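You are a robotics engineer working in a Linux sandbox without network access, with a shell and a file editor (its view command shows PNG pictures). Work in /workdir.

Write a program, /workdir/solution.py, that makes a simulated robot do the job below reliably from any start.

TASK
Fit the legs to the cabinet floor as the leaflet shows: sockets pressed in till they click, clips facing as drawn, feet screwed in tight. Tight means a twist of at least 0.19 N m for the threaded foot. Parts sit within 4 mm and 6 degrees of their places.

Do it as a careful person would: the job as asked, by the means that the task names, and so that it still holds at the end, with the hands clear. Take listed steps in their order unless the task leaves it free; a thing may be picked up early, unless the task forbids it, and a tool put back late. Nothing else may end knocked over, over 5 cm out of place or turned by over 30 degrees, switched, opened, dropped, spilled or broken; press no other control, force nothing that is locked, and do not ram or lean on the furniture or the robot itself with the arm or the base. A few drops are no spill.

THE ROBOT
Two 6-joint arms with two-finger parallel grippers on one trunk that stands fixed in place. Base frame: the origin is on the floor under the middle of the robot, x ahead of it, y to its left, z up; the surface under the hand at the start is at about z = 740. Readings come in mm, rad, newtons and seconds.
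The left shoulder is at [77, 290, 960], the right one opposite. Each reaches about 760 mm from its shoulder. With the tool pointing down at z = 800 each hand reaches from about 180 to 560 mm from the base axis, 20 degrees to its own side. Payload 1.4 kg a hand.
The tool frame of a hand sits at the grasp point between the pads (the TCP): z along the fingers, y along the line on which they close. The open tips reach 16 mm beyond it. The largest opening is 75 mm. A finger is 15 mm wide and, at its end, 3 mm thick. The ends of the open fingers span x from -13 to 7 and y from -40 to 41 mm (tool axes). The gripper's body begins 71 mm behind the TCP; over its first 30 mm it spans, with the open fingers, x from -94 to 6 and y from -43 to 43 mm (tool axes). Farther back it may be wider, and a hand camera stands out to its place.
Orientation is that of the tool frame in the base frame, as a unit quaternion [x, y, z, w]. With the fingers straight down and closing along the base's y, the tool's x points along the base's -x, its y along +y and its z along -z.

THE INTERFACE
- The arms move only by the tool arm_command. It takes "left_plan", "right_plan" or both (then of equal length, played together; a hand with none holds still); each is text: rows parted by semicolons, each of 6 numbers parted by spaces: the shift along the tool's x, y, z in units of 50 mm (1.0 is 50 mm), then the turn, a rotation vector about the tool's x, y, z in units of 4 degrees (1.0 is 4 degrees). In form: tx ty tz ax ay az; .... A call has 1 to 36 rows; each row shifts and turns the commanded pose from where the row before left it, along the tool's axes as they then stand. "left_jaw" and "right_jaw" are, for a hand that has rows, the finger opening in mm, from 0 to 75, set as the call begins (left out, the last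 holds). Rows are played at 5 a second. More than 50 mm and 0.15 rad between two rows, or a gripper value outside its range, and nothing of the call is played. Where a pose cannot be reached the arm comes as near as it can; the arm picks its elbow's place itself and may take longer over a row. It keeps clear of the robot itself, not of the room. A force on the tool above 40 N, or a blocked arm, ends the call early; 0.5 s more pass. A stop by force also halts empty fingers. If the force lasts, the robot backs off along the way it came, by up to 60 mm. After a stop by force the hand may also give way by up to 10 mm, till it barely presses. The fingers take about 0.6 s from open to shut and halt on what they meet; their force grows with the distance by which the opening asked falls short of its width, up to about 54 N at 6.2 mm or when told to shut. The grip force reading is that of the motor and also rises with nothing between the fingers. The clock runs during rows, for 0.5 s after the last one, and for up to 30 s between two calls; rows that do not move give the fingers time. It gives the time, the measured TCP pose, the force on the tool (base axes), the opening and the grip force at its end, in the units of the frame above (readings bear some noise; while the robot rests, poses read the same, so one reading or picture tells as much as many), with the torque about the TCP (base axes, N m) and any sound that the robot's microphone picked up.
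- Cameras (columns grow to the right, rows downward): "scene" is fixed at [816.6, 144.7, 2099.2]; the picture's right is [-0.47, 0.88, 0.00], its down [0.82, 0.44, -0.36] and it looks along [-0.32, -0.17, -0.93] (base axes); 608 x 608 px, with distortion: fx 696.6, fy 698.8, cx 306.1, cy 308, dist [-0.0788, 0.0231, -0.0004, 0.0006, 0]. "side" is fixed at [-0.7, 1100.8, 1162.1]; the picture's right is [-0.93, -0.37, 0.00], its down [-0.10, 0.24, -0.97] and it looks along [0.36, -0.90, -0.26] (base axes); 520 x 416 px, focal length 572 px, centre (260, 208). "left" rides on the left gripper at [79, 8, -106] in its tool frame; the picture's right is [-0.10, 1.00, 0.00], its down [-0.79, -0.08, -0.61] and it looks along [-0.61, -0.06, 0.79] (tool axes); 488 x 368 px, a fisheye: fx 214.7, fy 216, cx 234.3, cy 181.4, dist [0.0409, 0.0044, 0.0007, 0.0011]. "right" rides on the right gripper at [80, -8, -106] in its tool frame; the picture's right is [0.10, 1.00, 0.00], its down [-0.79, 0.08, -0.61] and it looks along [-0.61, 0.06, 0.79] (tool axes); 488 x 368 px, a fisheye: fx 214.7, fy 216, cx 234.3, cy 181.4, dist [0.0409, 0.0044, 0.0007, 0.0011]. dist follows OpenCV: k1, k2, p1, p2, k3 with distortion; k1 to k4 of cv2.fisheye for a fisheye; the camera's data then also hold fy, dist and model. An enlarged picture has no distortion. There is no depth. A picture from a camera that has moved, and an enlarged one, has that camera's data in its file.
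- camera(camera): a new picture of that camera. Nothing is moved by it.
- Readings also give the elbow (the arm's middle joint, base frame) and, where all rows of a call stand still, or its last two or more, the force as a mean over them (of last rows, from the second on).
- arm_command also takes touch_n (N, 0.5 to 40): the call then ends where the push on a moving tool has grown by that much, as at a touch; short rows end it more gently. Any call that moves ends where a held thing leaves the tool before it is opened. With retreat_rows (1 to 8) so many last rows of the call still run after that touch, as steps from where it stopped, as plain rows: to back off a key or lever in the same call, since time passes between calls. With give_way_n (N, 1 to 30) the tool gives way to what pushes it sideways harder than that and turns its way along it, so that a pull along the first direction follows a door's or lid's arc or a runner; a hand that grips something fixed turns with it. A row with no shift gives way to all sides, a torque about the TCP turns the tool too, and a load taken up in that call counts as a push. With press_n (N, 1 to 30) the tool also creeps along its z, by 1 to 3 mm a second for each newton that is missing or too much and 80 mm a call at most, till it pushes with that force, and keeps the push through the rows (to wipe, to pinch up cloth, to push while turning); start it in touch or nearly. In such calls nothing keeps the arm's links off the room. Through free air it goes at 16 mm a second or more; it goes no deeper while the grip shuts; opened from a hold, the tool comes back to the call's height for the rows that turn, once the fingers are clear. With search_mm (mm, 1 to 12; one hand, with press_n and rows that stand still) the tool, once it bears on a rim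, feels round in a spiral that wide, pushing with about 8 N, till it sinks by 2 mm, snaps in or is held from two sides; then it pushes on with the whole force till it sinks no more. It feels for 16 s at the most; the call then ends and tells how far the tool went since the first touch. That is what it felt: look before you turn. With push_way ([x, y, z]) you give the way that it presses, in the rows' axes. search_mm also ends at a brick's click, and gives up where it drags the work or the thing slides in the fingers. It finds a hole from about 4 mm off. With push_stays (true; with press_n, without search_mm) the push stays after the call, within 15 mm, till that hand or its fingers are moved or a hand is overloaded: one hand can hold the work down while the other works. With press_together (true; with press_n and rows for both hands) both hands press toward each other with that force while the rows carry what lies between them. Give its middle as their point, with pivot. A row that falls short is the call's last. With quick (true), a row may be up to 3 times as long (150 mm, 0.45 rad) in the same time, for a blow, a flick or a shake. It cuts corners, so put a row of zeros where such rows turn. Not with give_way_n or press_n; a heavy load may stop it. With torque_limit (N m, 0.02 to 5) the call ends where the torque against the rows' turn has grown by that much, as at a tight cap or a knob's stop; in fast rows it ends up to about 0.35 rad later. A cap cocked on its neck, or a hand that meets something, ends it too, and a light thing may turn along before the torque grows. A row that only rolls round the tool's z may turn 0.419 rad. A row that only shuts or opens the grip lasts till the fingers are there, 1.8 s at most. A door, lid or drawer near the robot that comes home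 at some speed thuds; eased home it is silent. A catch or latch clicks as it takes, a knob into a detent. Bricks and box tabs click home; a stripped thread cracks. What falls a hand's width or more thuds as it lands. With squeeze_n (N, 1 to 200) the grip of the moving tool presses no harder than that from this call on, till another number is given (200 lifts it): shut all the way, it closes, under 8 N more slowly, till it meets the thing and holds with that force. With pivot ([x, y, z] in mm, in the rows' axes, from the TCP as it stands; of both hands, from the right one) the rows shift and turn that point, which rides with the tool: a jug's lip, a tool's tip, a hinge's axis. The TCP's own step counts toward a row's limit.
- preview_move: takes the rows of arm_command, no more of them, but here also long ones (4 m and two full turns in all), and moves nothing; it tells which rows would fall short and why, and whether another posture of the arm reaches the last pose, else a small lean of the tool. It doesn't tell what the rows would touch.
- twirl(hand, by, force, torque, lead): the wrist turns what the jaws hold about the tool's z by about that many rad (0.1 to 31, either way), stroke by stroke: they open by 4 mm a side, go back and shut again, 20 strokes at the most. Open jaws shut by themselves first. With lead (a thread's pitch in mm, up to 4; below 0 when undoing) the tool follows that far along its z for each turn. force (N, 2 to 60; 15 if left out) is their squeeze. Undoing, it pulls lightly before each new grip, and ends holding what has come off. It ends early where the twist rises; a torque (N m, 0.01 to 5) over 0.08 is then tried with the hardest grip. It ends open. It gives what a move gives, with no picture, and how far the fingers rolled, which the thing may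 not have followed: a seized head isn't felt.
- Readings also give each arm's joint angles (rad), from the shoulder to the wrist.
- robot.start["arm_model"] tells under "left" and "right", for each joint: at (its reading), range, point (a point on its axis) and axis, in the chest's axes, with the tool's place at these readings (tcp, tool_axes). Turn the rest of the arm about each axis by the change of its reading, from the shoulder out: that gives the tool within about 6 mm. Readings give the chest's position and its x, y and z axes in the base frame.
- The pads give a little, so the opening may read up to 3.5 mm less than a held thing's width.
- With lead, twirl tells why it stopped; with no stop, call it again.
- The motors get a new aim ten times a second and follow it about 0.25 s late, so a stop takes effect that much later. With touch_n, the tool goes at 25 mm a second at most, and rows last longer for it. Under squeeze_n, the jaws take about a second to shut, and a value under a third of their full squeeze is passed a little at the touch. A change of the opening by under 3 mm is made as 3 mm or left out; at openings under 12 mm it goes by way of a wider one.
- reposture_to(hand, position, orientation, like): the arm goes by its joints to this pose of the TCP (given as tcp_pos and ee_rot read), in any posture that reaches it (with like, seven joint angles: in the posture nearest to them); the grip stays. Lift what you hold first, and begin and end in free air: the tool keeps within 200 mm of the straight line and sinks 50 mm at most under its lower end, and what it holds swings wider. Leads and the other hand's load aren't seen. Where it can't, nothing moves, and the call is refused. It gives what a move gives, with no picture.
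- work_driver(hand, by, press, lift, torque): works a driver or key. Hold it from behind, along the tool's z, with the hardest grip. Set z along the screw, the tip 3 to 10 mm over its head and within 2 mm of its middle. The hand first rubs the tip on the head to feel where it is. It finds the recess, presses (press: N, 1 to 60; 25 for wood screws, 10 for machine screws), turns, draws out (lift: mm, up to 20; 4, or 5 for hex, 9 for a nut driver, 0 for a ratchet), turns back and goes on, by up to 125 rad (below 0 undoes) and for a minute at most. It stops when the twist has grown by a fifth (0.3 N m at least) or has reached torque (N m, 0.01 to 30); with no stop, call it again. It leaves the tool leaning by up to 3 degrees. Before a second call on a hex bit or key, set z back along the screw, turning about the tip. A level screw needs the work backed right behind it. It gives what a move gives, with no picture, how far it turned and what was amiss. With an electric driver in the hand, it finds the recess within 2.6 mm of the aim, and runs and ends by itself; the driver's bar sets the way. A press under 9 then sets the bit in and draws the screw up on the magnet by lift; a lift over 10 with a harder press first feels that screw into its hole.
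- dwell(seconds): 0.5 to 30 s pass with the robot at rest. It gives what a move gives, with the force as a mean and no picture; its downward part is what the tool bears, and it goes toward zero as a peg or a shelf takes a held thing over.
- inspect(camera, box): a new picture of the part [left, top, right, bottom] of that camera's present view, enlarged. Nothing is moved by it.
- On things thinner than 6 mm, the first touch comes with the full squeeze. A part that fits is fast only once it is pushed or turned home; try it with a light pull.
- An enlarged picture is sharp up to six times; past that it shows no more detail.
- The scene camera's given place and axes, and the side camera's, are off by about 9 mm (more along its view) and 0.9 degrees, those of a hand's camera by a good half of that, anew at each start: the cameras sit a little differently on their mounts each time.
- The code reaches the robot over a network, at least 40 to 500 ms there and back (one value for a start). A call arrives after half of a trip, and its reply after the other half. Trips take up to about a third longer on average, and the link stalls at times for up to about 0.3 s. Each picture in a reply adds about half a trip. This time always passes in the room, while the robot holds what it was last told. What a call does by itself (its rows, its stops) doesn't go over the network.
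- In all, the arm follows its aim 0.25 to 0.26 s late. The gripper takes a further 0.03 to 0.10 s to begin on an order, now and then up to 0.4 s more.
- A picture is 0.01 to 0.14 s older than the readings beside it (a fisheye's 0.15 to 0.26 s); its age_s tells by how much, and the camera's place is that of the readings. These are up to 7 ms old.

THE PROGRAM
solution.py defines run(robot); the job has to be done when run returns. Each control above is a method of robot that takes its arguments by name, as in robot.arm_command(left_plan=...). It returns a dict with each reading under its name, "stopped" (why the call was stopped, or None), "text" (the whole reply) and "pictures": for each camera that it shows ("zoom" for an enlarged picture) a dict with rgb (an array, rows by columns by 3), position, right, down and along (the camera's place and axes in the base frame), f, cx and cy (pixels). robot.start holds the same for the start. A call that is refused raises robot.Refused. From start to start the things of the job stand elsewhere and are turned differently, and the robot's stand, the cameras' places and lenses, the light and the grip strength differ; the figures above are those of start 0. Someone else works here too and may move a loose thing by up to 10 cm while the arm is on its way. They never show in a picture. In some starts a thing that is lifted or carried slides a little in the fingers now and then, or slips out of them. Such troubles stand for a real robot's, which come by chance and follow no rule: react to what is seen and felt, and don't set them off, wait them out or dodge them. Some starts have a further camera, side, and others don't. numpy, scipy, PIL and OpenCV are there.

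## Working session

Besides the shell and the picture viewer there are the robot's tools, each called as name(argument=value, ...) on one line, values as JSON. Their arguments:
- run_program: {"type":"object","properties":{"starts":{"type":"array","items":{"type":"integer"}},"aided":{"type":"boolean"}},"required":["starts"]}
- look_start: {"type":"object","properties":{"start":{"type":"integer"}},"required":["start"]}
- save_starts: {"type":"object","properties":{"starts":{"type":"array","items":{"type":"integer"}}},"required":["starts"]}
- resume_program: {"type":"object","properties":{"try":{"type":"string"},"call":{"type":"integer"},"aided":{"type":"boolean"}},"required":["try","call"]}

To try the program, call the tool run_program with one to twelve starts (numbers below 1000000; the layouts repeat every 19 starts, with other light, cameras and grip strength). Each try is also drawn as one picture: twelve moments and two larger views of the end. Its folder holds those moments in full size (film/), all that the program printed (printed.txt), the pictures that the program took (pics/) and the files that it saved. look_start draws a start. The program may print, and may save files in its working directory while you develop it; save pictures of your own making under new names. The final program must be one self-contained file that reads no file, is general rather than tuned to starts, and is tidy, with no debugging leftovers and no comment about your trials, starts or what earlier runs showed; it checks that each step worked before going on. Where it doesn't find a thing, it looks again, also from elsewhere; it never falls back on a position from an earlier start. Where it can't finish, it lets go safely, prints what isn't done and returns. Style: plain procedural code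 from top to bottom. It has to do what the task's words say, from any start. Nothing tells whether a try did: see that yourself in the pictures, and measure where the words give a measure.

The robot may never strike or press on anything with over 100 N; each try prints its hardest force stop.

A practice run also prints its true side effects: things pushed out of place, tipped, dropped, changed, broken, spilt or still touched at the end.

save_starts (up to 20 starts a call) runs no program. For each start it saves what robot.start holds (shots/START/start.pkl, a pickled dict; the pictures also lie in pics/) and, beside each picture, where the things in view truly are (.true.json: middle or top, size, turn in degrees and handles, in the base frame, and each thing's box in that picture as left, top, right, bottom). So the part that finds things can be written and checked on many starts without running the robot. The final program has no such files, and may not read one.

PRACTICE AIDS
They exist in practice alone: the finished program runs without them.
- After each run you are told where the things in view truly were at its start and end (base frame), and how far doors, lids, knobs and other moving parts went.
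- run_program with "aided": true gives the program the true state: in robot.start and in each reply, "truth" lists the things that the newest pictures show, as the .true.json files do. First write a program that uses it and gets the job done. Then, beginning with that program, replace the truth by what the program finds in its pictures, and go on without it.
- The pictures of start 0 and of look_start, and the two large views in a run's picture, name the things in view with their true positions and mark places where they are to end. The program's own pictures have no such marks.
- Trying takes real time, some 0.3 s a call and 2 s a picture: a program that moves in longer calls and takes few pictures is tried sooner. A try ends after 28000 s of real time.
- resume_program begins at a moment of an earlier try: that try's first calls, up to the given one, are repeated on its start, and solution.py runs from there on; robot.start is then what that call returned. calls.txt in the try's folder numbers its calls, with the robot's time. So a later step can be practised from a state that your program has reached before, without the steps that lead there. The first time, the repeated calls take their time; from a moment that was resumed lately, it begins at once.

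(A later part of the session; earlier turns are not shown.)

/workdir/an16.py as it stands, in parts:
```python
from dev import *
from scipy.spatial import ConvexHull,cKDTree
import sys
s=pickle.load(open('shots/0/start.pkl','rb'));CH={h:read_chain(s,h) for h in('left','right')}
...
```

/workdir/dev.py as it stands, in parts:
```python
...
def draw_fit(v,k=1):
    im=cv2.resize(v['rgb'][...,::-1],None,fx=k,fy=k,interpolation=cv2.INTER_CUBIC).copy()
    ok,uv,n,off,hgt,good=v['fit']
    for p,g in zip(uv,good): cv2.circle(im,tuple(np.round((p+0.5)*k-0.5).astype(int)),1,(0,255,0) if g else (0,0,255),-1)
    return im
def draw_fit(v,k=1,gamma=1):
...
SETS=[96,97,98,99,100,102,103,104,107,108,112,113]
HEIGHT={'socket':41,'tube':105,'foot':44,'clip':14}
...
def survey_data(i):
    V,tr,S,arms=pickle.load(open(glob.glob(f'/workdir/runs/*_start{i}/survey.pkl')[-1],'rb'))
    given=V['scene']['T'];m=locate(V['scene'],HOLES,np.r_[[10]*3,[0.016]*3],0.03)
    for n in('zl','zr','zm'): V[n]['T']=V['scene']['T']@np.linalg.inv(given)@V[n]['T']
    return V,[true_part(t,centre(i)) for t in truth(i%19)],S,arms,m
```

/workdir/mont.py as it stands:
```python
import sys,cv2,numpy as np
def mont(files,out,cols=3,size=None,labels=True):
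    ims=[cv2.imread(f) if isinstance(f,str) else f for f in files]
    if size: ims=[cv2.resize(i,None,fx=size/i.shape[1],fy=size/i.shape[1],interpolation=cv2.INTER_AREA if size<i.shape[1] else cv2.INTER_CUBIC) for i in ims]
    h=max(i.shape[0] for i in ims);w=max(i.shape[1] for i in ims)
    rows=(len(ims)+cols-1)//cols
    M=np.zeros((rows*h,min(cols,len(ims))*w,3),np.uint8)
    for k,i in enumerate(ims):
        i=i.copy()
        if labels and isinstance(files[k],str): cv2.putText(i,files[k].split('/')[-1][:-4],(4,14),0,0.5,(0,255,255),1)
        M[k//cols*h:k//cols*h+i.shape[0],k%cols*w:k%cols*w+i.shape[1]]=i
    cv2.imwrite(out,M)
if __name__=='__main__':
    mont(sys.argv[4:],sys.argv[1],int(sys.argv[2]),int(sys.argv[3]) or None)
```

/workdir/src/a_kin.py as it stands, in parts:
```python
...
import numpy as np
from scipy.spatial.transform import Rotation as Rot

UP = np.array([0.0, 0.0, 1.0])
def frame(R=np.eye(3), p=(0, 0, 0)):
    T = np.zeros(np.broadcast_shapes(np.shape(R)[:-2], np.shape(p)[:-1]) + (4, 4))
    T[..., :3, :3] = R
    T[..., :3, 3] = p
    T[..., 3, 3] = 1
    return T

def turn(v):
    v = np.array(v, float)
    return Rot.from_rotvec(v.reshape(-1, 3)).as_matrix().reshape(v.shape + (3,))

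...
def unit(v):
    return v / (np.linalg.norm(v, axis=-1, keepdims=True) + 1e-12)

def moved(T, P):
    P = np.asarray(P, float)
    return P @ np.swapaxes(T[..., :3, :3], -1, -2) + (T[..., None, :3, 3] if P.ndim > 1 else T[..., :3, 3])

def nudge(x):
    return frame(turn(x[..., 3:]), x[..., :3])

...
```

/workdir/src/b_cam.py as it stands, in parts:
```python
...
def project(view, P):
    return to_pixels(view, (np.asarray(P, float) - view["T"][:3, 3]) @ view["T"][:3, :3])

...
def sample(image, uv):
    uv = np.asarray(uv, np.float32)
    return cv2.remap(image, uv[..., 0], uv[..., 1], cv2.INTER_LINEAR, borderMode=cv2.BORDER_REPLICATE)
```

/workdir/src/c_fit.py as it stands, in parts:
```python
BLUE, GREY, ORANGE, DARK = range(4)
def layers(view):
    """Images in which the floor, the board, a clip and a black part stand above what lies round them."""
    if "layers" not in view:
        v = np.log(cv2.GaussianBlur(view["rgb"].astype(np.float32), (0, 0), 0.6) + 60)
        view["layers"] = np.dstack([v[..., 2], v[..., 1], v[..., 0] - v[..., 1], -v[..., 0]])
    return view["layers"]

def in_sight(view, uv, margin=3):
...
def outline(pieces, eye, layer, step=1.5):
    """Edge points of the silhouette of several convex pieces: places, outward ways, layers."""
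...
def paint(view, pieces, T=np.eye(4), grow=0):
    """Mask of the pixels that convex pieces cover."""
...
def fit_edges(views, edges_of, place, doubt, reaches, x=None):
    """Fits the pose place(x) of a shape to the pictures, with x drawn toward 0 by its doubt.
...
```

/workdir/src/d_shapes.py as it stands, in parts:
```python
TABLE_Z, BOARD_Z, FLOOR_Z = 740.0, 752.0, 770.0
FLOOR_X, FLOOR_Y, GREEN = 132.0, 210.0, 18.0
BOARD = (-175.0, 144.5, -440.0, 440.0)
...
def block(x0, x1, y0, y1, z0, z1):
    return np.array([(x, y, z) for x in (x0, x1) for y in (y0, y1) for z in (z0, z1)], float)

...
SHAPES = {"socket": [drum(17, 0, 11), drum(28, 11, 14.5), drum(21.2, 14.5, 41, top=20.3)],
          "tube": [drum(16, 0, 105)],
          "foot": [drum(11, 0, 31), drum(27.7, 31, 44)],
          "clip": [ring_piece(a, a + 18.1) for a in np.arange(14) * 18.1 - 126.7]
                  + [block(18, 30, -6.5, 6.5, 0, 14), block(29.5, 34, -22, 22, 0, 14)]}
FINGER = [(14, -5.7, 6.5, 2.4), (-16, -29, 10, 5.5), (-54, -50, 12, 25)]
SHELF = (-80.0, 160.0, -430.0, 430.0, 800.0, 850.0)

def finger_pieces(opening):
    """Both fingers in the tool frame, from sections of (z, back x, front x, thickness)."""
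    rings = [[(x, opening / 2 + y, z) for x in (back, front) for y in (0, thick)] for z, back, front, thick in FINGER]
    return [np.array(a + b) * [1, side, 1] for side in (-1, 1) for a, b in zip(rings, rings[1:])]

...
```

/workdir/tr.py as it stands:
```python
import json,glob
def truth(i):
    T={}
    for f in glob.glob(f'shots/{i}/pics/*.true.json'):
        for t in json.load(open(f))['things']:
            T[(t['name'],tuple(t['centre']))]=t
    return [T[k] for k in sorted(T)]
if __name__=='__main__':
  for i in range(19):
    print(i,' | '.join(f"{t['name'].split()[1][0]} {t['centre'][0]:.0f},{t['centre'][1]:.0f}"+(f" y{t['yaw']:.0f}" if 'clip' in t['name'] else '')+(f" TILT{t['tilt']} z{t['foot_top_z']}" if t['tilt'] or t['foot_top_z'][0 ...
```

View /workdir/v/m.png

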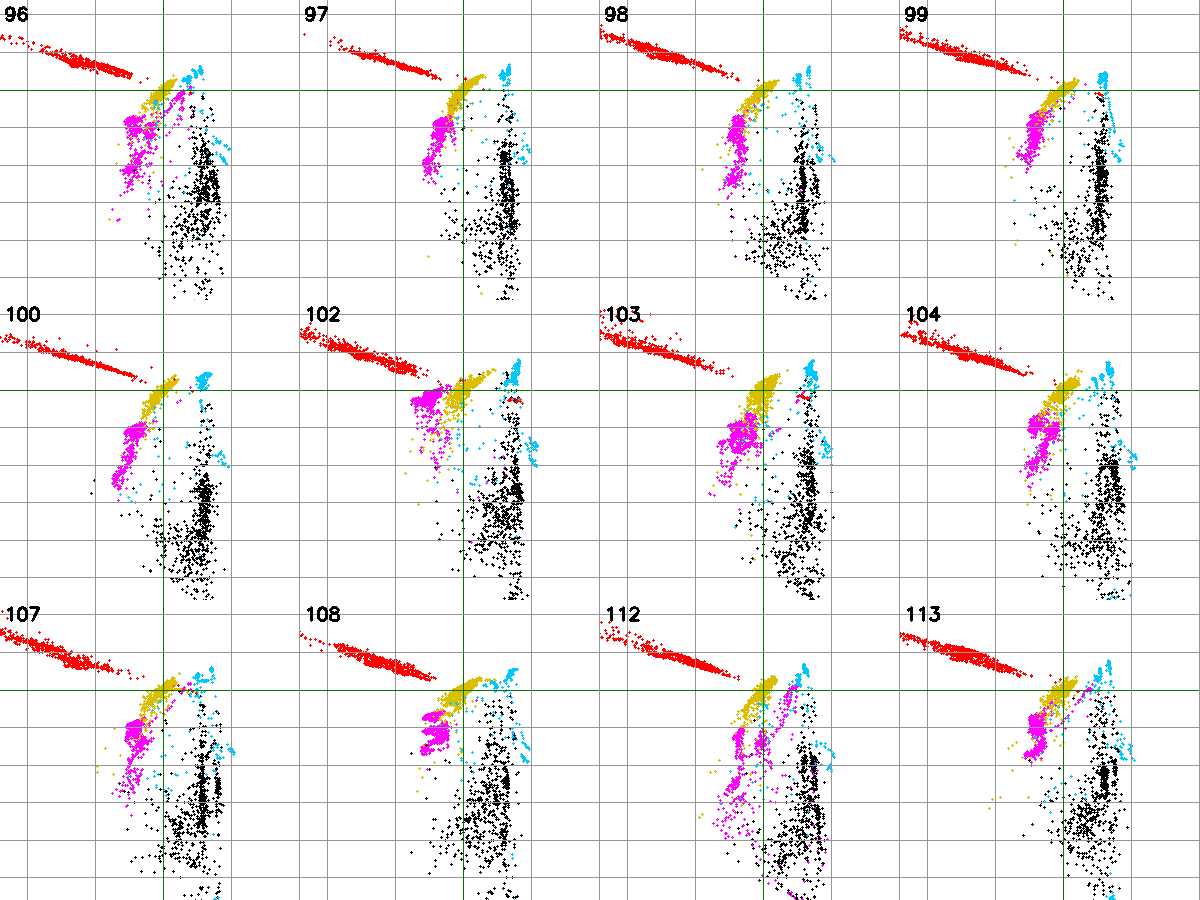

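```bash
cd /workdir
python3 - <<'EOF'
s=open('/workdir/src/a_kin.py').read()
s=s.replace("from scipy.spatial.transform","from scipy.spatial import ConvexHull\nfrom scipy.spatial.transform")
open('/workdir/src/a_kin.py','w').write(s)
s=open('/workdir/src/d_shapes.py').read()
s=s.replace('''FINGER = [''','''HEIGHT = {kind: max(V[:, 2].max() for V in pieces) for kind, pieces in SHAPES.items()}
MIDDLE = {kind: np.array([7.0 * (kind == "clip"), 0, HEIGHT[kind] / 2]) for kind in SHAPES}
# The turns in degrees, about the part's x or y, in which it can rest on a level top.
RESTS = {"socket": [(0, 0), (0, 45), (0, 106), (0, 180)], "tube": [(0, 0), (0, 90)], "foot": [(0, 0), (0, 62), (0, 180)],
         "clip": [(0, 0), (0, 90), (90, 0), (0, -90)]}
FINGER = [''')
s=s.replace('''def finger_pieces''','''def ground(x, y):
    """The height of the top that lies at x, y."""
    on_board = (x > BOARD[0]) & (x < BOARD[1]) & (y > BOARD[2]) & (y < BOARD[3])
    return np.where((np.abs(x) < FLOOR_X) & (np.abs(y) < FLOOR_Y), FLOOR_Z, np.where(on_board, BOARD_Z, TABLE_Z))

def resting(kind, rest, heading=0.0, x=0.0, y=0.0, z=None):
    """The pose of a part that rests in this way with its middle over x, y."""
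    R = turn(heading * UP) @ turn(np.radians([*rest, 0]))
    low = (np.vstack(SHAPES[kind]) @ R[2]).min()
    return frame(R, np.r_[[x, y] - R[:2] @ MIDDLE[kind], (ground(x, y) if z is None else z) - low])

def middle(part):
    return moved(part["T"], MIDDLE[part["kind"]])

def faces(V):
    """The planes that bound a convex piece, as rows of an outward normal and an offset."""
    return np.unique(np.round(ConvexHull(V).equations, 5), axis=0)

FACES = {kind: [faces(V) for V in pieces] for kind, pieces in SHAPES.items()}

def outside_by(kind, P):
    """About how far points in a part's frame lie outside it; below 0 is inside."""
    return np.min([(P @ F[:, :3].T + F[:, 3]).max(-1) for F in FACES[kind]], 0)

def finger_pieces''')
open('/workdir/src/d_shapes.py','w').write(s)
EOF
cat > src/i_find.py <<'EOF'

CELL = 4.0

def tints(view):
    """For each pixel, from -1 to 1: whether it is of a black part, and whether of a clip. 0 is hidden by the other kind."""
    if "tints" not in view:
        v = np.log(cv2.GaussianBlur(view["rgb"].astype(np.float32), (0, 0), 0.8) + 10)
        x, y = np.meshgrid(np.arange(-125.0, 126, 10), np.arange(-430.0, 431, 10))
        uv = project(view, np.dstack([x, y, ground(x, y)]))
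        wood = (sample(v, uv) - (ground(x, y) == FLOOR_Z)[..., None] * [0.2, 0.35, 0.52])[in_sight(view, uv)]
        wood = wood if len(wood) > 20 else np.log([[190.0, 165.0, 130.0]])
        r, g, b = np.moveaxis(v - np.median(wood - wood[:, :1], 0) - np.percentile(wood[:, 0], 60), -1, 0)
        black = np.clip(np.minimum.reduce([(b - 1.2 * r - 0.22) / 0.08, -r / 0.15, (0.2 - g + (r + b) / 2) / 0.06]), -1, 1)
        orange = np.clip((r - g - 0.25) / 0.1, -1, 1)
        view["tints"] = np.dstack([np.maximum(black, np.minimum(orange, 0)), np.maximum(orange, np.minimum(black, 0))]).astype(np.float32)
    return view["tints"]

def facing(views, point):
    """The views that show this point well."""
    return [v for v in views if in_sight(v, project(v, point), 8) and (point - v["T"][:3, 3]) @ v["T"][:3, 2] > 20
            and np.linalg.norm(point - v["T"][:3, 3]) < 2.1 * v["f"][0]]

def part_edges(kind, step=1.5):
    """A part's outline as a function of the eye, worked out anew only when the eye has moved round it."""
    known = []
    def edges_of(eye):
        for way, edges in known:
            if way @ unit(eye - MIDDLE[kind]) > 0.9993:
                return edges
        known.append((unit(eye - MIDDLE[kind]), outline(SHAPES[kind], eye, ORANGE if kind == "clip" else DARK, step)))
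        return known[-1][1]
    return edges_of

def fit_part(views, kind, T, doubt, reaches):
    """Fits a part's pose, nudged about its middle in the floor's axes. Gives the pose and the share of its edges found."""
    at = frame(p=moved(T, MIDDLE[kind]))
    place = lambda x: at @ nudge(x) @ np.linalg.inv(at) @ T
    x, matched, seen, _ = fit_edges(views, part_edges(kind), place, np.maximum(doubt, 1e-4), reaches)
    return place(x), matched / (seen + 40)

def filled(views, kind, T):
    """From -1 to 1: how far the pictures have the part's colour where it would lie."""
    total, count = 0.0, 1e-6
    for view in views:
        inside = cv2.erode(paint(view, SHAPES[kind], T), np.ones((3, 3))) > view.get("hidden", 0)
        total, count = total + tints(view)[inside, int(kind == "clip")].sum(), count + inside.sum()
    return total / count

def vote_on_room(views, xs, ys):
    """How far the pictures agree that each cell over the bench holds a black part, or a clip."""
    x, y, z = np.meshgrid(xs, ys, CELL * (np.arange(28) + 0.5), indexing="ij")
    P = np.stack([x, y, z + ground(x, y)], -1).astype(np.float32)
    votes, count = np.zeros(x.shape + (2,), np.float32), np.zeros(x.shape, np.float32)
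    for view in views:
        near = np.linalg.norm(P[:, :, 0] - view["T"][:3, 3], axis=-1) < 2.1 * view["f"][0]
        near &= in_sight(dict(view, hidden=np.zeros(view["rgb"].shape[:2])), project(view, P[:, :, 7]), -40)
        if near.any():
            uv = project(view, P[near])
            ok = in_sight(view, uv)
            grown = cv2.dilate(tints(view), np.ones((3, 3)))
            votes[near] += ok[..., None] * np.vstack([sample(grown, piece) for piece in np.array_split(uv, 4) if len(piece)])
            count[near] += ok
    return votes / np.maximum(count + 0.5, 2.5)[..., None]

def match_rests(room, kind, rest):
    """For a part resting in this way over each cell: how well it fills the room that was voted for, at its best heading."""
    cells = np.stack(np.meshgrid(np.arange(-15, 16), np.arange(-15, 16), np.arange(28), indexing="ij"), -1)
    room = np.pad(np.moveaxis(room, 2, 0), ((0, 0), (15, 15), (15, 15)), constant_values=-0.3)
    _, nx, ny = np.array(room.shape) - 30
    headings = np.arange(0, 2 * np.pi, np.pi / 12) if kind == "clip" or rest[1] % 180 else np.zeros(1)
    T = resting(kind, rest, z=0)
    P = (cells + [0, 0, 0.5]) * CELL
    depth = outside_by(kind, moved(np.linalg.inv(T), P))
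    body = depth < 0
    beside = (depth > 5) & (depth < 9) & body.any((0, 1)) & ~(depth < 4).any(2, keepdims=True)
    some = lambda points, n: points[np.random.default_rng(0).permutation(len(points))[:n]]
    body, beside = some(P[body & (depth > -7)], 60), some(P[beside], 40)
    merits = []
    for heading in headings:
        mean = lambda points: sum(room[k, i:i + nx, j:j + ny] for i, j, k in np.round(
            points @ turn(heading * UP).T / CELL + [15, 15, -0.5]).astype(int)) / len(points)
        merits.append(mean(body) - 0.35 * (mean(beside) + 1))
    return np.max(merits, 0), headings[np.argmax(merits, 0)]

def overlap(a, b):
    inner = moved(np.linalg.inv(b["T"]) @ a["T"], np.vstack([0.75 * V + 0.25 * V.mean(0) for V in SHAPES[a["kind"]]]))
    return np.linalg.norm(middle(a) - middle(b)) < 20 or np.mean(outside_by(b["kind"], inner) < -1) > 0.1

def hiding(views, parts):
    """Copies of the views in which these parts' pixels don't count."""
    for view in views:
        layers(view), tints(view)
    pieces = [moved(p["T"], V) for p in parts for V in SHAPES[p["kind"]]]
    return [dict(view, hidden=view.get("hidden", 0) | paint(view, pieces, grow=2)) for view in views]

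def find_parts(views, known, x_range=(-200, 310), y_range=(-470, 470)):
    """Finds the loose parts that the views show, beside the known ones."""
    xs, ys = np.arange(*x_range, CELL), np.arange(*y_range, CELL)
    room = vote_on_room(views, xs, ys)
    guesses = []
    for kind in SHAPES:
        for rest in RESTS[kind]:
            merit, heading = match_rests(room[..., int(kind == "clip")], kind, rest)
            merit = merit.astype(np.float32)
            for i, j in np.argwhere((merit >= cv2.dilate(merit, np.ones((7, 7)))) & (merit > 0.05)):
                guesses.append({"kind": kind, "rest": rest, "merit": merit[i, j], "T": resting(kind, rest, heading[i, j], xs[i], ys[j])})
    found, views = [], hiding(views, known)
    guesses = sorted((g for g in guesses if not any(overlap(g, p) for p in known)), key=lambda g: -g["merit"])
    for _ in range(60):
        if not guesses:
            break
        first = guesses[0]
        rivals = [g for g in guesses if np.linalg.norm((middle(g) - middle(first))[:2]) < 25 and g["merit"] > first["merit"] - 0.35
                  and (g["kind"] == "clip") == (first["kind"] == "clip")][:6]
        guesses = [g for g in guesses if not any(g is r for r in rivals)]
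        shown = facing(views, middle(first))
        for g in rivals:
            g["T"], share = fit_part(shown, g["kind"], g["T"], [5, 5, 0, 0, 0, 0.2], (6, 4, 3))
            g["share"] = share * np.clip(filled(shown, g["kind"], g["T"]) + 0.3, 0, 1)
        best = max(rivals, key=lambda g: g["share"])
        T, share = fit_part(shown, best["kind"], best["T"], [5, 5, 6, 0.3, 0.3, 0.3], (9, 6, 4, 3, 3))
        share *= np.clip(filled(shown, best["kind"], T) + 0.3, 0, 1)
        if share > best["share"] + 0.12:
            best.update(T=T, share=share, rest=None)
        best["rivals"] = [(g["kind"], g["rest"], round(float(g["merit"]), 2), round(float(g["share"]), 2)) for g in rivals]  #DEV
        if best["share"] > 0.3:
            found.append(best)
            guesses = [g for g in guesses if not overlap(g, best)]
            views = hiding(views, [best])
    return found
EOF
cat > t5.py <<'EOF'
from dev import *
import sys
for i in [int(a) for a in sys.argv[1:]] or SETS:
    V,P,S,arms,m=survey_data(i)
    for n in('zl','zr','zm'): V[n]['hidden']=paint(V[n],[block(*SHELF)],S,3)
    t=time.time();F=find_parts([v for n,v in V.items() if n!='scene'],[]);t=time.time()-t
    err=[];msg=[]
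    for p in P:
        cen=lambda f:moved(f['T'],[11*(f['kind']=='clip'),0,HEIGHT[f['kind']]/2])
        c=[f for f in F if f['kind']==p['kind'] and np.linalg.norm(cen(f)-p['centre'])<12]
        if not c: msg.append(('MISS',p['kind'],p['centre']));continue
        f=c[0];f['ok']=1;tilt=np.degrees(np.arccos(f['T'][2,2]))
        err.append((np.linalg.norm(cen(f)-p['centre']),f['share'],f['merit']))
        if abs(tilt-p['tilt'])>3 or p['tilt']>2 or f['share']<0.55: msg.append((p['kind'],p['centre'],'tilt',p['tilt'],round(tilt),f['rivals'],round(f['share'],2)))
    for f in F:
        if 'ok' not in f: msg.append(('FALSE',f['kind'],middle(f).round(),f['rivals'],round(f['share'],2)))
    e=np.array(err);print(i,'t %.0f'%t,len(F),'err %.1f %.1f share %.2f..%.2f merit %.2f'%(e[:,0].mean(),e[:,0].max(),e[:,1].min(),e[:,1].max(),e[:,2].min()))
    for x in msg: print('   ',*x)
EOF
python3 t5.py 96 99 112
```

```text
Traceback (most recent call last):
  File "/workdir/t5.py", line 6, in <module>
    t=time.time();F=find_parts([v for n,v in V.items() if n!='scene'],[]);t=time.time()-t
                    ~~~~~~~~~~^^^^^^^^^^^^^^^^^^^^^^^^^^^^^^^^^^^^^^^^^^^
  File "/workdir/src/i_find.py", line 103, in find_parts
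    merit, heading = match_rests(room[..., int(kind == "clip")], kind, rest)
                     ~~~~~~~~~~~^^^^^^^^^^^^^^^^^^^^^^^^^^^^^^^^^^^^^^^^^^^^
  File "/workdir/src/i_find.py", line 82, in match_rests
    merits.append(mean(body) - 0.35 * (mean(beside) + 1))
                                       ~~~~^^^^^^^^
  File "/workdir/src/i_find.py", line 80, in <lambda>
    mean = lambda points: sum(room[k, i:i + nx, j:j + ny] for i, j, k in np.round(
                          ~~~^^^^^^^^^^^^^^^^^^^^^^^^^^^^^^^^^^^^^^^^^^^^^^^^^^^^^
ValueError: operands could not be broadcast together with shapes (128,235) (127,235) 
```

```bash
cd /workdir && sed -i 's/((0, 0), (15, 15), (15, 15))/((0, 0), (18, 18), (18, 18))/; s/np.array(room.shape) - 30/np.array(room.shape) - 36/; s/\[15, 15, -0.5\]/[18, 18, -0.5]/' src/i_find.py && python3 t5.py 96 99 112
```

```text
96 t 37 18 err 0.9 5.1 share 0.48..0.92 merit 0.30
    clip [-133. -360.  759.] tilt 0 0 [('clip', (0, 0), 0.3, 0.48)] 0.48
    clip [150. 429. 757.] tilt 28 28 [('clip', None, 0.47, 0.76), ('clip', (0, 90), 0.39, 0.11), ('clip', (0, 90), 0.37, 0.14), ('clip', (90, 0), 0.35, 0.13), ('clip', (90, 0), 0.32, 0.13), ('clip', (0, -90), 0.23, 0.18)] 0.76
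    tube [  43. -262.  804.] tilt 0 0 [('tube', (0, 0), 0.54, 0.52), ('socket', (0, 45), 0.5, 0.15), ('foot', (0, 62), 0.5, 0.12), ('socket', (0, 106), 0.46, 0.16), ('socket', (0, 0), 0.45, 0.14), ('foot', (0, 0), 0.41, 0.11)] 0.52
    FALSE tube [-190.  197.  756.] [('tube', (0, 90), 0.64, 0.3), ('tube', (0, 90), 0.64, 0.3), ('foot', (0, 62), 0.51, 0.2), ('foot', (0, 62), 0.51, 0.21), ('socket', (0, 106), 0.47, 0.13), ('socket', (0, 45), 0.45, 0.12)] 0.3
    FALSE tube [-147.  456.  756.] [('foot', (0, 62), 0.54, 0.13), ('socket', (0, 106), 0.51, 0.13), ('socket', (0, 45), 0.5, 0.12), ('socket', (0, 0), 0.49, 0.07), ('tube', (0, 90), 0.44, 0.3), ('foot', (0, 0), 0.44, 0.1)] 0.3
99 t 17 17 err 0.7 1.4 share 0.49..0.92 merit 0.44
    tube [  43. -262.  804.] tilt 0 0 [('tube', (0, 0), 0.54, 0.53), ('socket', (0, 45), 0.45, 0.16), ('foot', (0, 62), 0.43, 0.1), ('socket', (0, 0), 0.41, 0.12), ('foot', (0, 0), 0.36, 0.11), ('socket', (0, 106), 0.35, 0.14)] 0.53
    tube [ 109. -262.  804.] tilt 0 0 [('tube', (0, 0), 0.44, 0.49), ('socket', (0, 0), 0.42, 0.13), ('foot', (0, 62), 0.39, 0.11), ('socket', (0, 45), 0.36, 0.18), ('foot', (0, 0), 0.35, 0.12), ('socket', (0, 106), 0.33, 0.12)] 0.49
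    foot [168. 399. 760.] tilt 60 62 [('foot', (0, 62), 0.61, 0.77), ('socket', (0, 106), 0.53, 0.21), ('socket', (0, 0), 0.52, 0.21), ('socket', (0, 45), 0.47, 0.3), ('foot', (0, 0), 0.46, 0.21), ('foot', (0, 180), 0.45, 0.21)] 0.77
    FALSE foot [ 210. -205.  760.] [('socket', (0, 45), 0.48, 0.21), ('foot', (0, 62), 0.46, 0.32), ('socket', (0, 106), 0.45, 0.26), ('socket', (0, 0), 0.44, 0.29), ('foot', (0, 0), 0.4, 0.27), ('tube', (0, 90), 0.37, 0.14)] 0.32
112 t 29 16 err 1.0 6.6 share 0.54..0.91 merit 0.48
    tube [  43. -262.  804.] tilt 0 0 [('tube', (0, 0), 0.54, 0.54), ('foot', (0, 62), 0.45, 0.14), ('socket', (0, 45), 0.44, 0.13), ('foot', (0, 62), 0.43, 0.13), ('foot', (0, 0), 0.42, 0.12), ('socket', (0, 0), 0.41, 0.09)] 0.54
    MISS tube [ 139. -284.  804.]
    tube [217. 411. 756.] tilt 90 90 [('tube', (0, 90), 0.53, 0.72), ('foot', (0, 62), 0.51, 0.08), ('socket', (0, 0), 0.5, 0.11), ('socket', (0, 0), 0.49, 0.22), ('socket', (0, 0), 0.49, 0.11), ('socket', (0, 45), 0.47, 0.14)] 0.72
    FALSE socket [ 142. -288.  777.] [('foot', (0, 62), 0.45, 0.25), ('socket', (0, 106), 0.44, 0.33), ('socket', (0, 45), 0.43, 0.29), ('socket', (0, 0), 0.42, 0.24), ('foot', (0, 0), 0.36, 0.25), ('foot', (0, 180), 0.31, 0.24)] 0.33
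```

```bash
cd /workdir && python3 - <<'EOF'
s=open('src/i_find.py').read()
s=s.replace('''        rivals = [g for g in guesses if np.linalg.norm((middle(g) - middle(first))[:2]) < 25 and g["merit"] > first["merit"] - 0.35
                  and (g["kind"] == "clip") == (first["kind"] == "clip")][:6]
''','''        rivals = list({(g["kind"], g["rest"]): g for g in guesses[::-1] if np.linalg.norm((g["at"] - first["at"])) < 25
                       and (g["kind"] == "clip") == (first["kind"] == "clip")}.values())
''')
s=s.replace('''"merit": merit[i, j], "T"''','''"merit": merit[i, j], "at": np.array([xs[i], ys[j]]),
                                "T"''')
s=s.replace('if best["share"] > 0.3:','if best["share"] > 0.36:')
s=s.replace('''round(float(g["share"]), 2)) for g in rivals]''','''round(float(g["share"]), 2)) for g in sorted(rivals, key=lambda g: -g["share"])[:2]]''')
open('src/i_find.py','w').write(s)
s=open('src/c_fit.py').read()
s=s.replace("v[..., 0] - v[..., 1], -v[..., 0]])","v[..., 0] - v[..., 1], 1.2 * v[..., 2] - 2.2 * v[..., 0]])")
open('src/c_fit.py','w').write(s)
EOF
(python3 t5.py 96 97 98 99 100 102 > /tmp/a.txt &  python3 t5.py 103 104 107 108 112 113 > /tmp/b.txt; wait); cat /tmp/a.txt /tmp/b.txt
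```

```text
96 t 23 17 err 0.8 4.9 share 0.48..0.95 merit 0.30
    clip [-133. -360.  759.] tilt 0 0 [('clip', (0, 0), 0.3, 0.48)] 0.48
    clip [150. 429. 757.] tilt 28 28 [('clip', None, 0.47, 0.76), ('clip', (0, -90), 0.23, 0.18)] 0.76
    tube [  43. -262.  804.] tilt 0 0 [('tube', (0, 0), 0.54, 0.55), ('socket', (0, 106), 0.46, 0.16)] 0.55
    FALSE tube [ 178. -288.  756.] [('tube', (0, 90), 0.31, 0.36), ('socket', (0, 45), 0.29, 0.19)] 0.36
97 t 15 17 err 1.2 5.1 share 0.41..0.94 merit 0.41
    clip [-133.  361.  759.] tilt 0 0 [('clip', (0, 0), 0.51, 0.41), ('clip', (90, 0), 0.14, 0.01)] 0.41
    tube [  43. -262.  804.] tilt 0 0 [('tube', (0, 0), 0.54, 0.55), ('tube', (0, 90), 0.2, 0.15)] 0.55
    FALSE tube [ 178. -287.  756.] [('tube', (0, 90), 0.33, 0.36), ('socket', (0, 45), 0.34, 0.24)] 0.36
98 t 20 18 err 0.7 1.4 share 0.51..0.95 merit 0.42
    tube [ 109. -262.  804.] tilt 0 0 [('tube', (0, 0), 0.46, 0.51), ('socket', (0, 106), 0.37, 0.19)] 0.51
    foot [231. 397. 762.] tilt 180 180 [('foot', (0, 180), 0.62, 0.84), ('socket', (0, 106), 0.63, 0.49)] 0.84
    FALSE socket [ 163. -291.  767.] [('socket', (0, 45), 0.34, 0.41), ('socket', (0, 0), 0.32, 0.33)] 0.41
    FALSE foot [ 189. -320.  762.] [('foot', (0, 180), 0.29, 0.39), ('socket', (0, 180), 0.27, 0.34)] 0.39
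99 t 17 16 err 0.9 5.3 share 0.58..0.93 merit 0.44
    foot [168. 399. 760.] tilt 60 62 [('foot', (0, 62), 0.61, 0.78), ('socket', (0, 45), 0.47, 0.31)] 0.78
100 t 20 17 err 0.8 3.9 share 0.55..0.95 merit 0.40
    tube [  43. -262.  804.] tilt 0 0 [('tube', (0, 0), 0.55, 0.55), ('socket', (0, 0), 0.52, 0.21)] 0.55
    FALSE tube [ 187. -241.  756.] [('tube', None, 0.36, 0.55), ('socket', (0, 180), 0.25, 0.32)] 0.55
102 t 20 18 err 0.9 3.8 share 0.49..0.94 merit 0.40
    tube [  43. -262.  804.] tilt 0 0 [('tube', (0, 0), 0.53, 0.55), ('socket', (0, 0), 0.45, 0.18)] 0.55
    tube [109. 262. 804.] tilt 0 0 [('tube', (0, 0), 0.5, 0.49), ('socket', (0, 45), 0.4, 0.13)] 0.49
    foot [243. 425. 762.] tilt 180 180 [('foot', (0, 180), 0.41, 0.85), ('socket', (0, 0), 0.42, 0.53)] 0.85
    FALSE socket [ 162. -289.  767.] [('socket', (0, 45), 0.33, 0.45), ('socket', (0, 180), 0.24, 0.38)] 0.45
    FALSE tube [ 254. -365.  756.] [('tube', (0, 90), 0.31, 0.38)] 0.38
103 t 22 17 err 0.8 4.1 share 0.56..0.93 merit 0.43
    foot [168. 374. 760.] tilt 59 62 [('foot', (0, 62), 0.61, 0.76), ('socket', (0, 0), 0.59, 0.51)] 0.76
    FALSE tube [ 183. -297.  756.] [('tube', (0, 90), 0.33, 0.39), ('socket', (0, 45), 0.3, 0.32)] 0.39
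104 t 17 18 err 1.0 5.4 share 0.47..0.94 merit 0.38
    tube [  43. -262.  804.] tilt 0 0 [('tube', (0, 0), 0.53, 0.47), ('foot', (0, 62), 0.45, 0.14)] 0.47
    FALSE tube [ 176. -288.  756.] [('tube', (0, 90), 0.33, 0.43), ('socket', (0, 106), 0.29, 0.23)] 0.43
    FALSE tube [246. 469. 743.] [('tube', None, 0.21, 0.37), ('socket', (0, 45), 0.15, 0.09)] 0.37
107 t 19 16 err 0.9 2.3 share 0.44..0.95 merit 0.43
    MISS clip [-133. -360.  759.]
    clip [ -50. -361.  759.] tilt 0 0 [('clip', (0, 0), 0.44, 0.44), ('clip', (0, 90), 0.08, 0.0)] 0.44
    tube [  43. -262.  804.] tilt 0 0 [('tube', (0, 0), 0.54, 0.54), ('socket', (0, 45), 0.5, 0.17)] 0.54
    tube [ 109. -262.  804.] tilt 0 4 [('tube', None, 0.43, 0.61), ('foot', (0, 62), 0.46, 0.2)] 0.61
    foot [166. 358. 760.] tilt 60 62 [('foot', (0, 62), 0.62, 0.76), ('socket', (0, 45), 0.55, 0.39)] 0.76
    FALSE tube [ 183. -250.  756.] [('tube', (0, 90), 0.36, 0.37), ('foot', (0, 62), 0.36, 0.31)] 0.37
108 t 18 18 err 0.7 1.8 share 0.38..0.92 merit 0.27
    clip [-133. -360.  759.] tilt 0 0 [('clip', (0, 0), 0.34, 0.38)] 0.38
    clip [-130.  377.  759.] tilt 0 0 [('clip', (0, 0), 0.27, 0.44), ('clip', (0, 90), 0.05, 0.04)] 0.44
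    clip [ -50. -361.  759.] tilt 0 0 [('clip', (0, 0), 0.4, 0.52), ('clip', (0, 90), 0.07, 0.0)] 0.52
    tube [ 43. 262. 804.] tilt 0 0 [('tube', (0, 0), 0.55, 0.51), ('socket', (0, 106), 0.35, 0.11)] 0.51
    tube [ 109. -262.  804.] tilt 0 0 [('tube', (0, 0), 0.43, 0.54), ('foot', (0, 62), 0.41, 0.19)] 0.54
    FALSE foot [ 246. -391.  760.] [('foot', (0, 62), 0.4, 0.41), ('foot', (0, 180), 0.41, 0.3)] 0.41
    FALSE tube [ 181. -287.  756.] [('tube', (0, 90), 0.34, 0.39), ('socket', (0, 106), 0.36, 0.24)] 0.39
112 t 23 16 err 0.6 1.1 share 0.55..0.93 merit 0.29
    tube [217. 411. 756.] tilt 90 90 [('tube', (0, 90), 0.53, 0.81), ('socket', (0, 180), 0.47, 0.21)] 0.81
113 t 30 19 err 0.8 1.7 share 0.58..0.95 merit 0.45
    tube [ 109. -262.  804.] tilt 0 4 [('tube', None, 0.45, 0.62), ('foot', (0, 62), 0.43, 0.26)] 0.62
    FALSE tube [-191.  380.  756.] [('tube', (0, 90), 0.37, 0.39)] 0.39
    FALSE tube [-190. -272.  756.] [('tube', (0, 90), 0.35, 0.37), ('tube', (0, 0), 0.29, 0.2)] 0.37
    FALSE tube [258. 464. 756.] [('tube', (0, 90), 0.16, 0.38), ('foot', (0, 0), 0.16, 0.1)] 0.38
```

```bash
cd /workdir && python3 - <<'EOF'
s=open('src/i_find.py').read()
i=s.index('def fit_part');j=s.index('def vote_on_room')
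s=s[:i]+'''def stands_out(views, kind, T):
    """From 0 to 1: how far the pictures have the part's colour where it would lie, and not all round it."""
    inside, around = [np.zeros(1)], [np.zeros(1)]
    for view in views:
        mask, hidden, tint = paint(view, SHAPES[kind], T), view.get("hidden", 0), tints(view)[..., int(kind == "clip")]
        inside.append(tint[cv2.erode(mask, np.ones((3, 3))) > hidden])
        around.append(tint[cv2.dilate(mask, np.ones((11, 11))) - cv2.dilate(mask, np.ones((5, 5))) > hidden] <= 0)
    return np.clip(np.concatenate(inside).mean() + 0.3, 0, 1) * min(1.5 * np.concatenate(around).mean(), 1)

def fit_part(views, kind, T, doubt, reaches):
    """Fits a part's pose, nudged about its middle in the floor's axes. Gives the pose and how well it is seen, from 0 to 1."""
    at = frame(p=moved(T, MIDDLE[kind]))
    place = lambda x: at @ nudge(x) @ np.linalg.inv(at) @ T
    x, matched, seen, _ = fit_edges(views, part_edges(kind), place, np.maximum(doubt, 1e-4), reaches)
    return place(x), matched / (seen + 40) * stands_out(views, kind, place(x))

def fit_resting(views, kind, T):
    """Fits a part that may slide and turn on its top. A clip is tried at other headings too while it fits badly."""
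    fits = []
    for by in (0, 20, -20, 40, -40, 60, -60) if kind == "clip" and abs(T[2, 2]) > 0.9 else (0,):
        fits.append(fit_part(views, kind, T @ frame(turn(np.radians(by) * UP)), [5, 5, 0, 0, 0, 0.3], (8, 6, 4, 3, 3)))
        if fits[-1][1] > 0.7:
            break
    return max(fits, key=lambda fit: fit[1])

'''+s[j:]
i=s.index('        for g in rivals:');j=s.index('        best["rivals"]')
s=s[:i]+'''        for g in rivals:
            g["T"], g["share"] = fit_resting(shown, g["kind"], g["T"])
        best = max(rivals, key=lambda g: g["share"])
        T, share = fit_part(shown, best["kind"], best["T"], [5, 5, 6, 0.3, 0.3, 0.3], (12, 9, 6, 4, 3, 3))
        if share > best["share"] + 0.12 and (np.linalg.norm(T[2, :3] - best["T"][2, :3]) > 0.14 or abs(T[2, 3] - best["T"][2, 3]) > 5):
            best.update(T=T, share=share, rest=None)
'''+s[j:]
s=s.replace('if best["share"] > 0.36:','if best["share"] > 0.3:')
open('src/i_find.py','w').write(s)
EOF
sed -i "s/or p\['tilt'\]>2 or f\['share'\]<0.55/or f['share']<0.5 or err[-1][0]>2.5/; s/'tilt',p\['tilt'\]/'e%.1f tilt'%err[-1][0],p['tilt']/" t5.py
(python3 t5.py 96 97 98 99 100 102 > /tmp/a.txt &  python3 t5.py 103 104 107 108 112 113 > /tmp/b.txt; wait); cat /tmp/a.txt /tmp/b.txt
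```

```text
96 t 38 16 err 0.9 4.9 share 0.50..0.95 merit 0.30
    clip [-133. -360.  759.] e0.4 tilt 0 0 [('clip', (0, 0), 0.3, 0.5)] 0.5
    tube [ 109. -262.  804.] e4.9 tilt 0 1 [('tube', None, 0.44, 0.68), ('foot', (0, 62), 0.39, 0.21)] 0.68
97 t 24 16 err 1.2 5.0 share 0.40..0.94 merit 0.41
    clip [-133.  361.  759.] e0.8 tilt 0 0 [('clip', (0, 0), 0.51, 0.4), ('clip', (0, 90), 0.15, 0.02)] 0.4
    tube [-96. 434. 804.] e0.7 tilt 0 0 [('tube', (0, 0), 0.41, 0.47), ('foot', (0, 62), 0.59, 0.17)] 0.47
    tube [ 109. -262.  804.] e5.0 tilt 0 1 [('tube', None, 0.42, 0.67), ('foot', (0, 62), 0.39, 0.14)] 0.67
    tube [109. 262. 804.] e4.6 tilt 0 1 [('tube', None, 0.6, 0.77), ('socket', (0, 106), 0.4, 0.16)] 0.77
98 t 24 16 err 0.7 1.4 share 0.51..0.95 merit 0.42
99 t 28 16 err 0.9 5.1 share 0.58..0.93 merit 0.44
    tube [ 109. -262.  804.] e5.1 tilt 0 1 [('tube', None, 0.44, 0.67), ('socket', (0, 45), 0.36, 0.2)] 0.67
100 t 26 16 err 0.6 1.5 share 0.46..0.95 merit 0.40
    tube [ 109. -262.  804.] e0.6 tilt 0 0 [('tube', (0, 0), 0.43, 0.46), ('tube', (0, 90), 0.36, 0.26)] 0.46
102 t 29 16 err 0.7 1.1 share 0.39..0.95 merit 0.40
    tube [ 109. -262.  804.] e0.5 tilt 0 0 [('tube', (0, 0), 0.41, 0.39), ('socket', (0, 45), 0.39, 0.25)] 0.39
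    tube [109. 262. 804.] e0.6 tilt 0 0 [('tube', (0, 0), 0.5, 0.48), ('socket', (0, 45), 0.4, 0.13)] 0.48
103 t 33 16 err 1.1 8.7 share 0.54..0.93 merit 0.43
    tube [ 43. 262. 804.] e8.7 tilt 0 0 [('tube', None, 0.55, 0.73), ('socket', (0, 45), 0.38, 0.09)] 0.73
104 t 27 16 err 1.0 5.0 share 0.49..0.94 merit 0.38
    tube [  43. -262.  804.] e1.1 tilt 0 0 [('tube', (0, 0), 0.53, 0.49), ('socket', (0, 45), 0.48, 0.17)] 0.49
    tube [ 109. -262.  804.] e5.0 tilt 0 2 [('tube', None, 0.42, 0.63), ('socket', (0, 45), 0.35, 0.17)] 0.63
107 t 33 15 err 0.7 1.7 share 0.44..0.95 merit 0.43
    MISS clip [-133. -360.  759.]
    clip [ -50. -361.  759.] e1.1 tilt 0 0 [('clip', (0, 0), 0.44, 0.44), ('clip', (0, 90), 0.08, 0.0)] 0.44
    tube [ 109. -262.  804.] e0.6 tilt 0 0 [('tube', (0, 0), 0.43, 0.45), ('foot', (0, 62), 0.46, 0.21)] 0.45
108 t 21 16 err 0.7 1.8 share 0.37..0.92 merit 0.27
    clip [-133. -360.  759.] e0.5 tilt 0 0 [('clip', (0, 0), 0.34, 0.37)] 0.37
    clip [-130.  377.  759.] e1.8 tilt 0 0 [('clip', (0, 0), 0.27, 0.43), ('clip', (0, 90), 0.05, 0.04)] 0.43
    tube [ 43. 262. 804.] e1.1 tilt 0 0 [('tube', (0, 0), 0.55, 0.5), ('socket', (0, 106), 0.35, 0.13)] 0.5
112 t 25 16 err 0.9 5.9 share 0.39..0.92 merit 0.29
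    tube [  43. -262.  804.] e5.9 tilt 0 1 [('tube', None, 0.54, 0.67), ('foot', (0, 62), 0.45, 0.15)] 0.67
    tube [ 139. -284.  804.] e1.2 tilt 0 0 [('tube', (0, 0), 0.29, 0.39), ('socket', (0, 106), 0.44, 0.22)] 0.39
113 t 28 18 err 0.7 1.7 share 0.47..0.95 merit 0.45
    tube [ 109. -262.  804.] e0.5 tilt 0 0 [('tube', (0, 0), 0.45, 0.47), ('foot', (0, 62), 0.43, 0.24)] 0.47
    FALSE tube [-191.  381.  756.] [('tube', (0, 90), 0.37, 0.31)] 0.31
    FALSE tube [-190. -274.  756.] [('tube', (0, 90), 0.35, 0.31), ('foot', (0, 62), 0.32, 0.11)] 0.31
```

```bash
cd /workdir && sed -i 's/best\["T"\]\[2, 3\]) > 5)/best["T"][2, 3]) > 11)/' src/i_find.py && cat > an21.py <<'EOF'
from dev import *
ims=[]
for i,pt in((107,(-133,-360,759)),(108,(-133,-360,759)),(97,(-133,361,759))):
    V,P,S,arms,m=survey_data(i);p=min(P,key=lambda p:np.linalg.norm(p['centre']-pt))
    for n,v in V.items():
        if n=='scene' or not facing([v],p['centre']): continue
        T,sh=fit_part([v],'clip',p['T'],[1,1,0,0,0,.01],(3,))
        u=project(v,p['centre']).astype(int);im=np.pad(draw_fit(v,3),((150,150),(150,150),(0,0)))[3*u[1]:3*u[1]+300,3*u[0]:3*u[0]+300].copy()
        cv2.putText(im,f'{i}{n} {sh:.2f} {stands_out([v],"clip",T):.2f}',(4,20),0,.6,(0,255,255),2);ims.append(im)
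mont(ims,'v/m.png',5,280)
EOF
python3 an21.py
```

```text
(no output)
```

View /workdir/v/m.png

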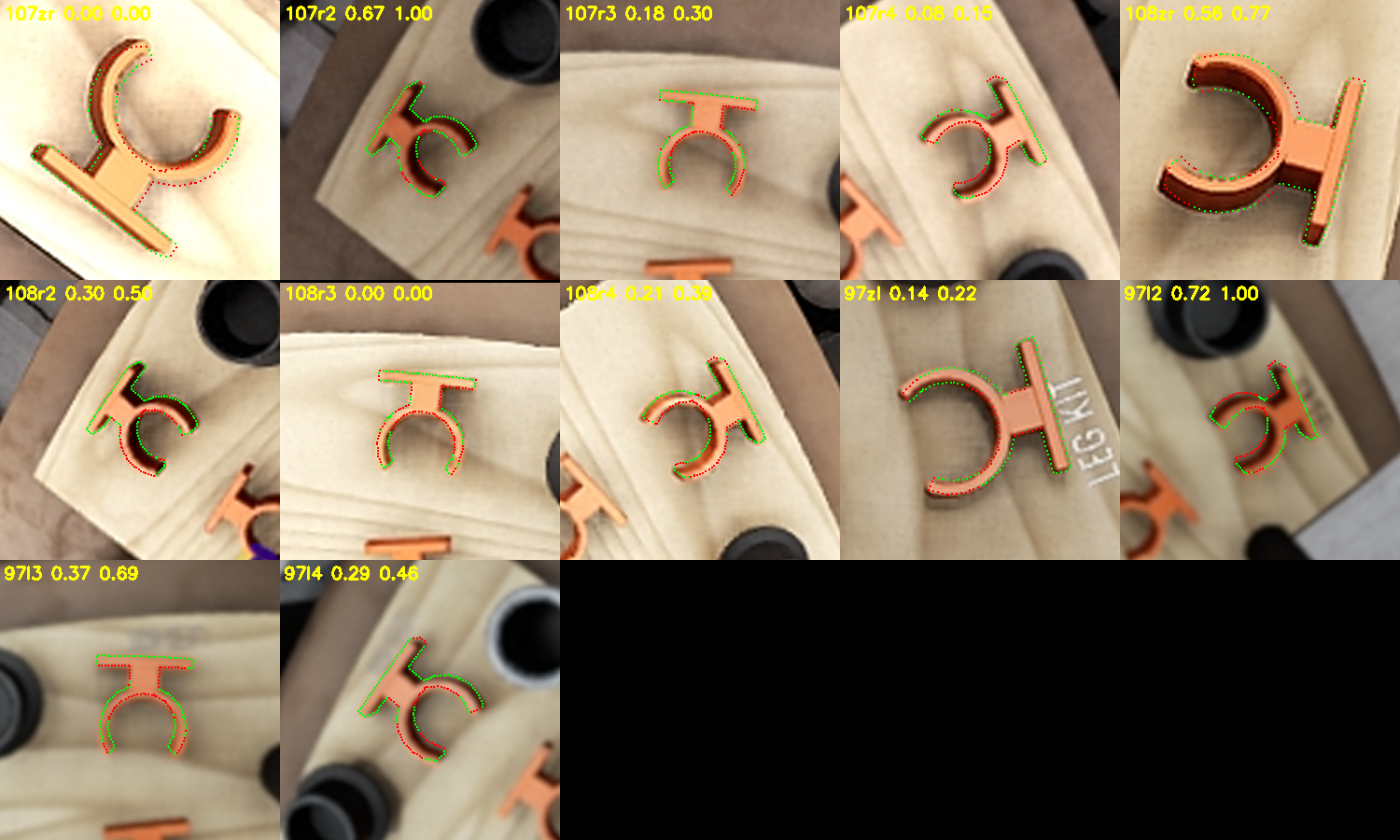

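```bash
cd /workdir && python3 - <<'EOF'
s=open('src/i_find.py').read()
s=s.replace("orange = np.clip((r - g - 0.25) / 0.1, -1, 1)","orange = np.clip((r - 0.7 * g - 0.3 * b - np.interp(r, [-0.6, 0], [0.3, 0.13])) / 0.06, -1, 1)")
open('src/i_find.py','w').write(s)
s=open('src/c_fit.py').read()
s=s.replace("v[..., 0] - v[..., 1], 1.2","v[..., 0] - 0.7 * v[..., 1] - 0.3 * v[..., 2], 1.2")
open('src/c_fit.py','w').write(s)
EOF
(python3 t5.py 96 97 98 99 100 102 > /tmp/a.txt &  python3 t5.py 103 104 107 108 112 113 > /tmp/b.txt; wait); cat /tmp/a.txt /tmp/b.txt | grep -v "^    tube.* tilt 0 0"
```

```text
96 t 40 16 err 0.6 1.3 share 0.53..0.95 merit 0.44
97 t 25 16 err 0.7 1.8 share 0.47..0.94 merit 0.41
98 t 25 16 err 0.7 1.4 share 0.51..0.95 merit 0.43
99 t 26 16 err 0.6 1.3 share 0.51..0.93 merit 0.44
100 t 26 16 err 0.6 1.5 share 0.46..0.95 merit 0.40
102 t 35 16 err 0.7 1.2 share 0.39..0.95 merit 0.36
103 t 35 16 err 0.6 1.2 share 0.54..0.93 merit 0.43
104 t 24 16 err 0.7 2.2 share 0.47..0.94 merit 0.42
107 t 21 16 err 0.8 1.7 share 0.45..0.95 merit 0.43
108 t 21 16 err 0.7 1.7 share 0.50..0.92 merit 0.43
112 t 25 16 err 0.6 1.2 share 0.40..0.92 merit 0.29
113 t 26 17 err 0.7 1.7 share 0.47..0.95 merit 0.45
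    FALSE tube [-190. -275.  756.] [('tube', (0, 90), 0.34, 0.31), ('socket', (0, 106), 0.27, 0.12)] 0.31
```

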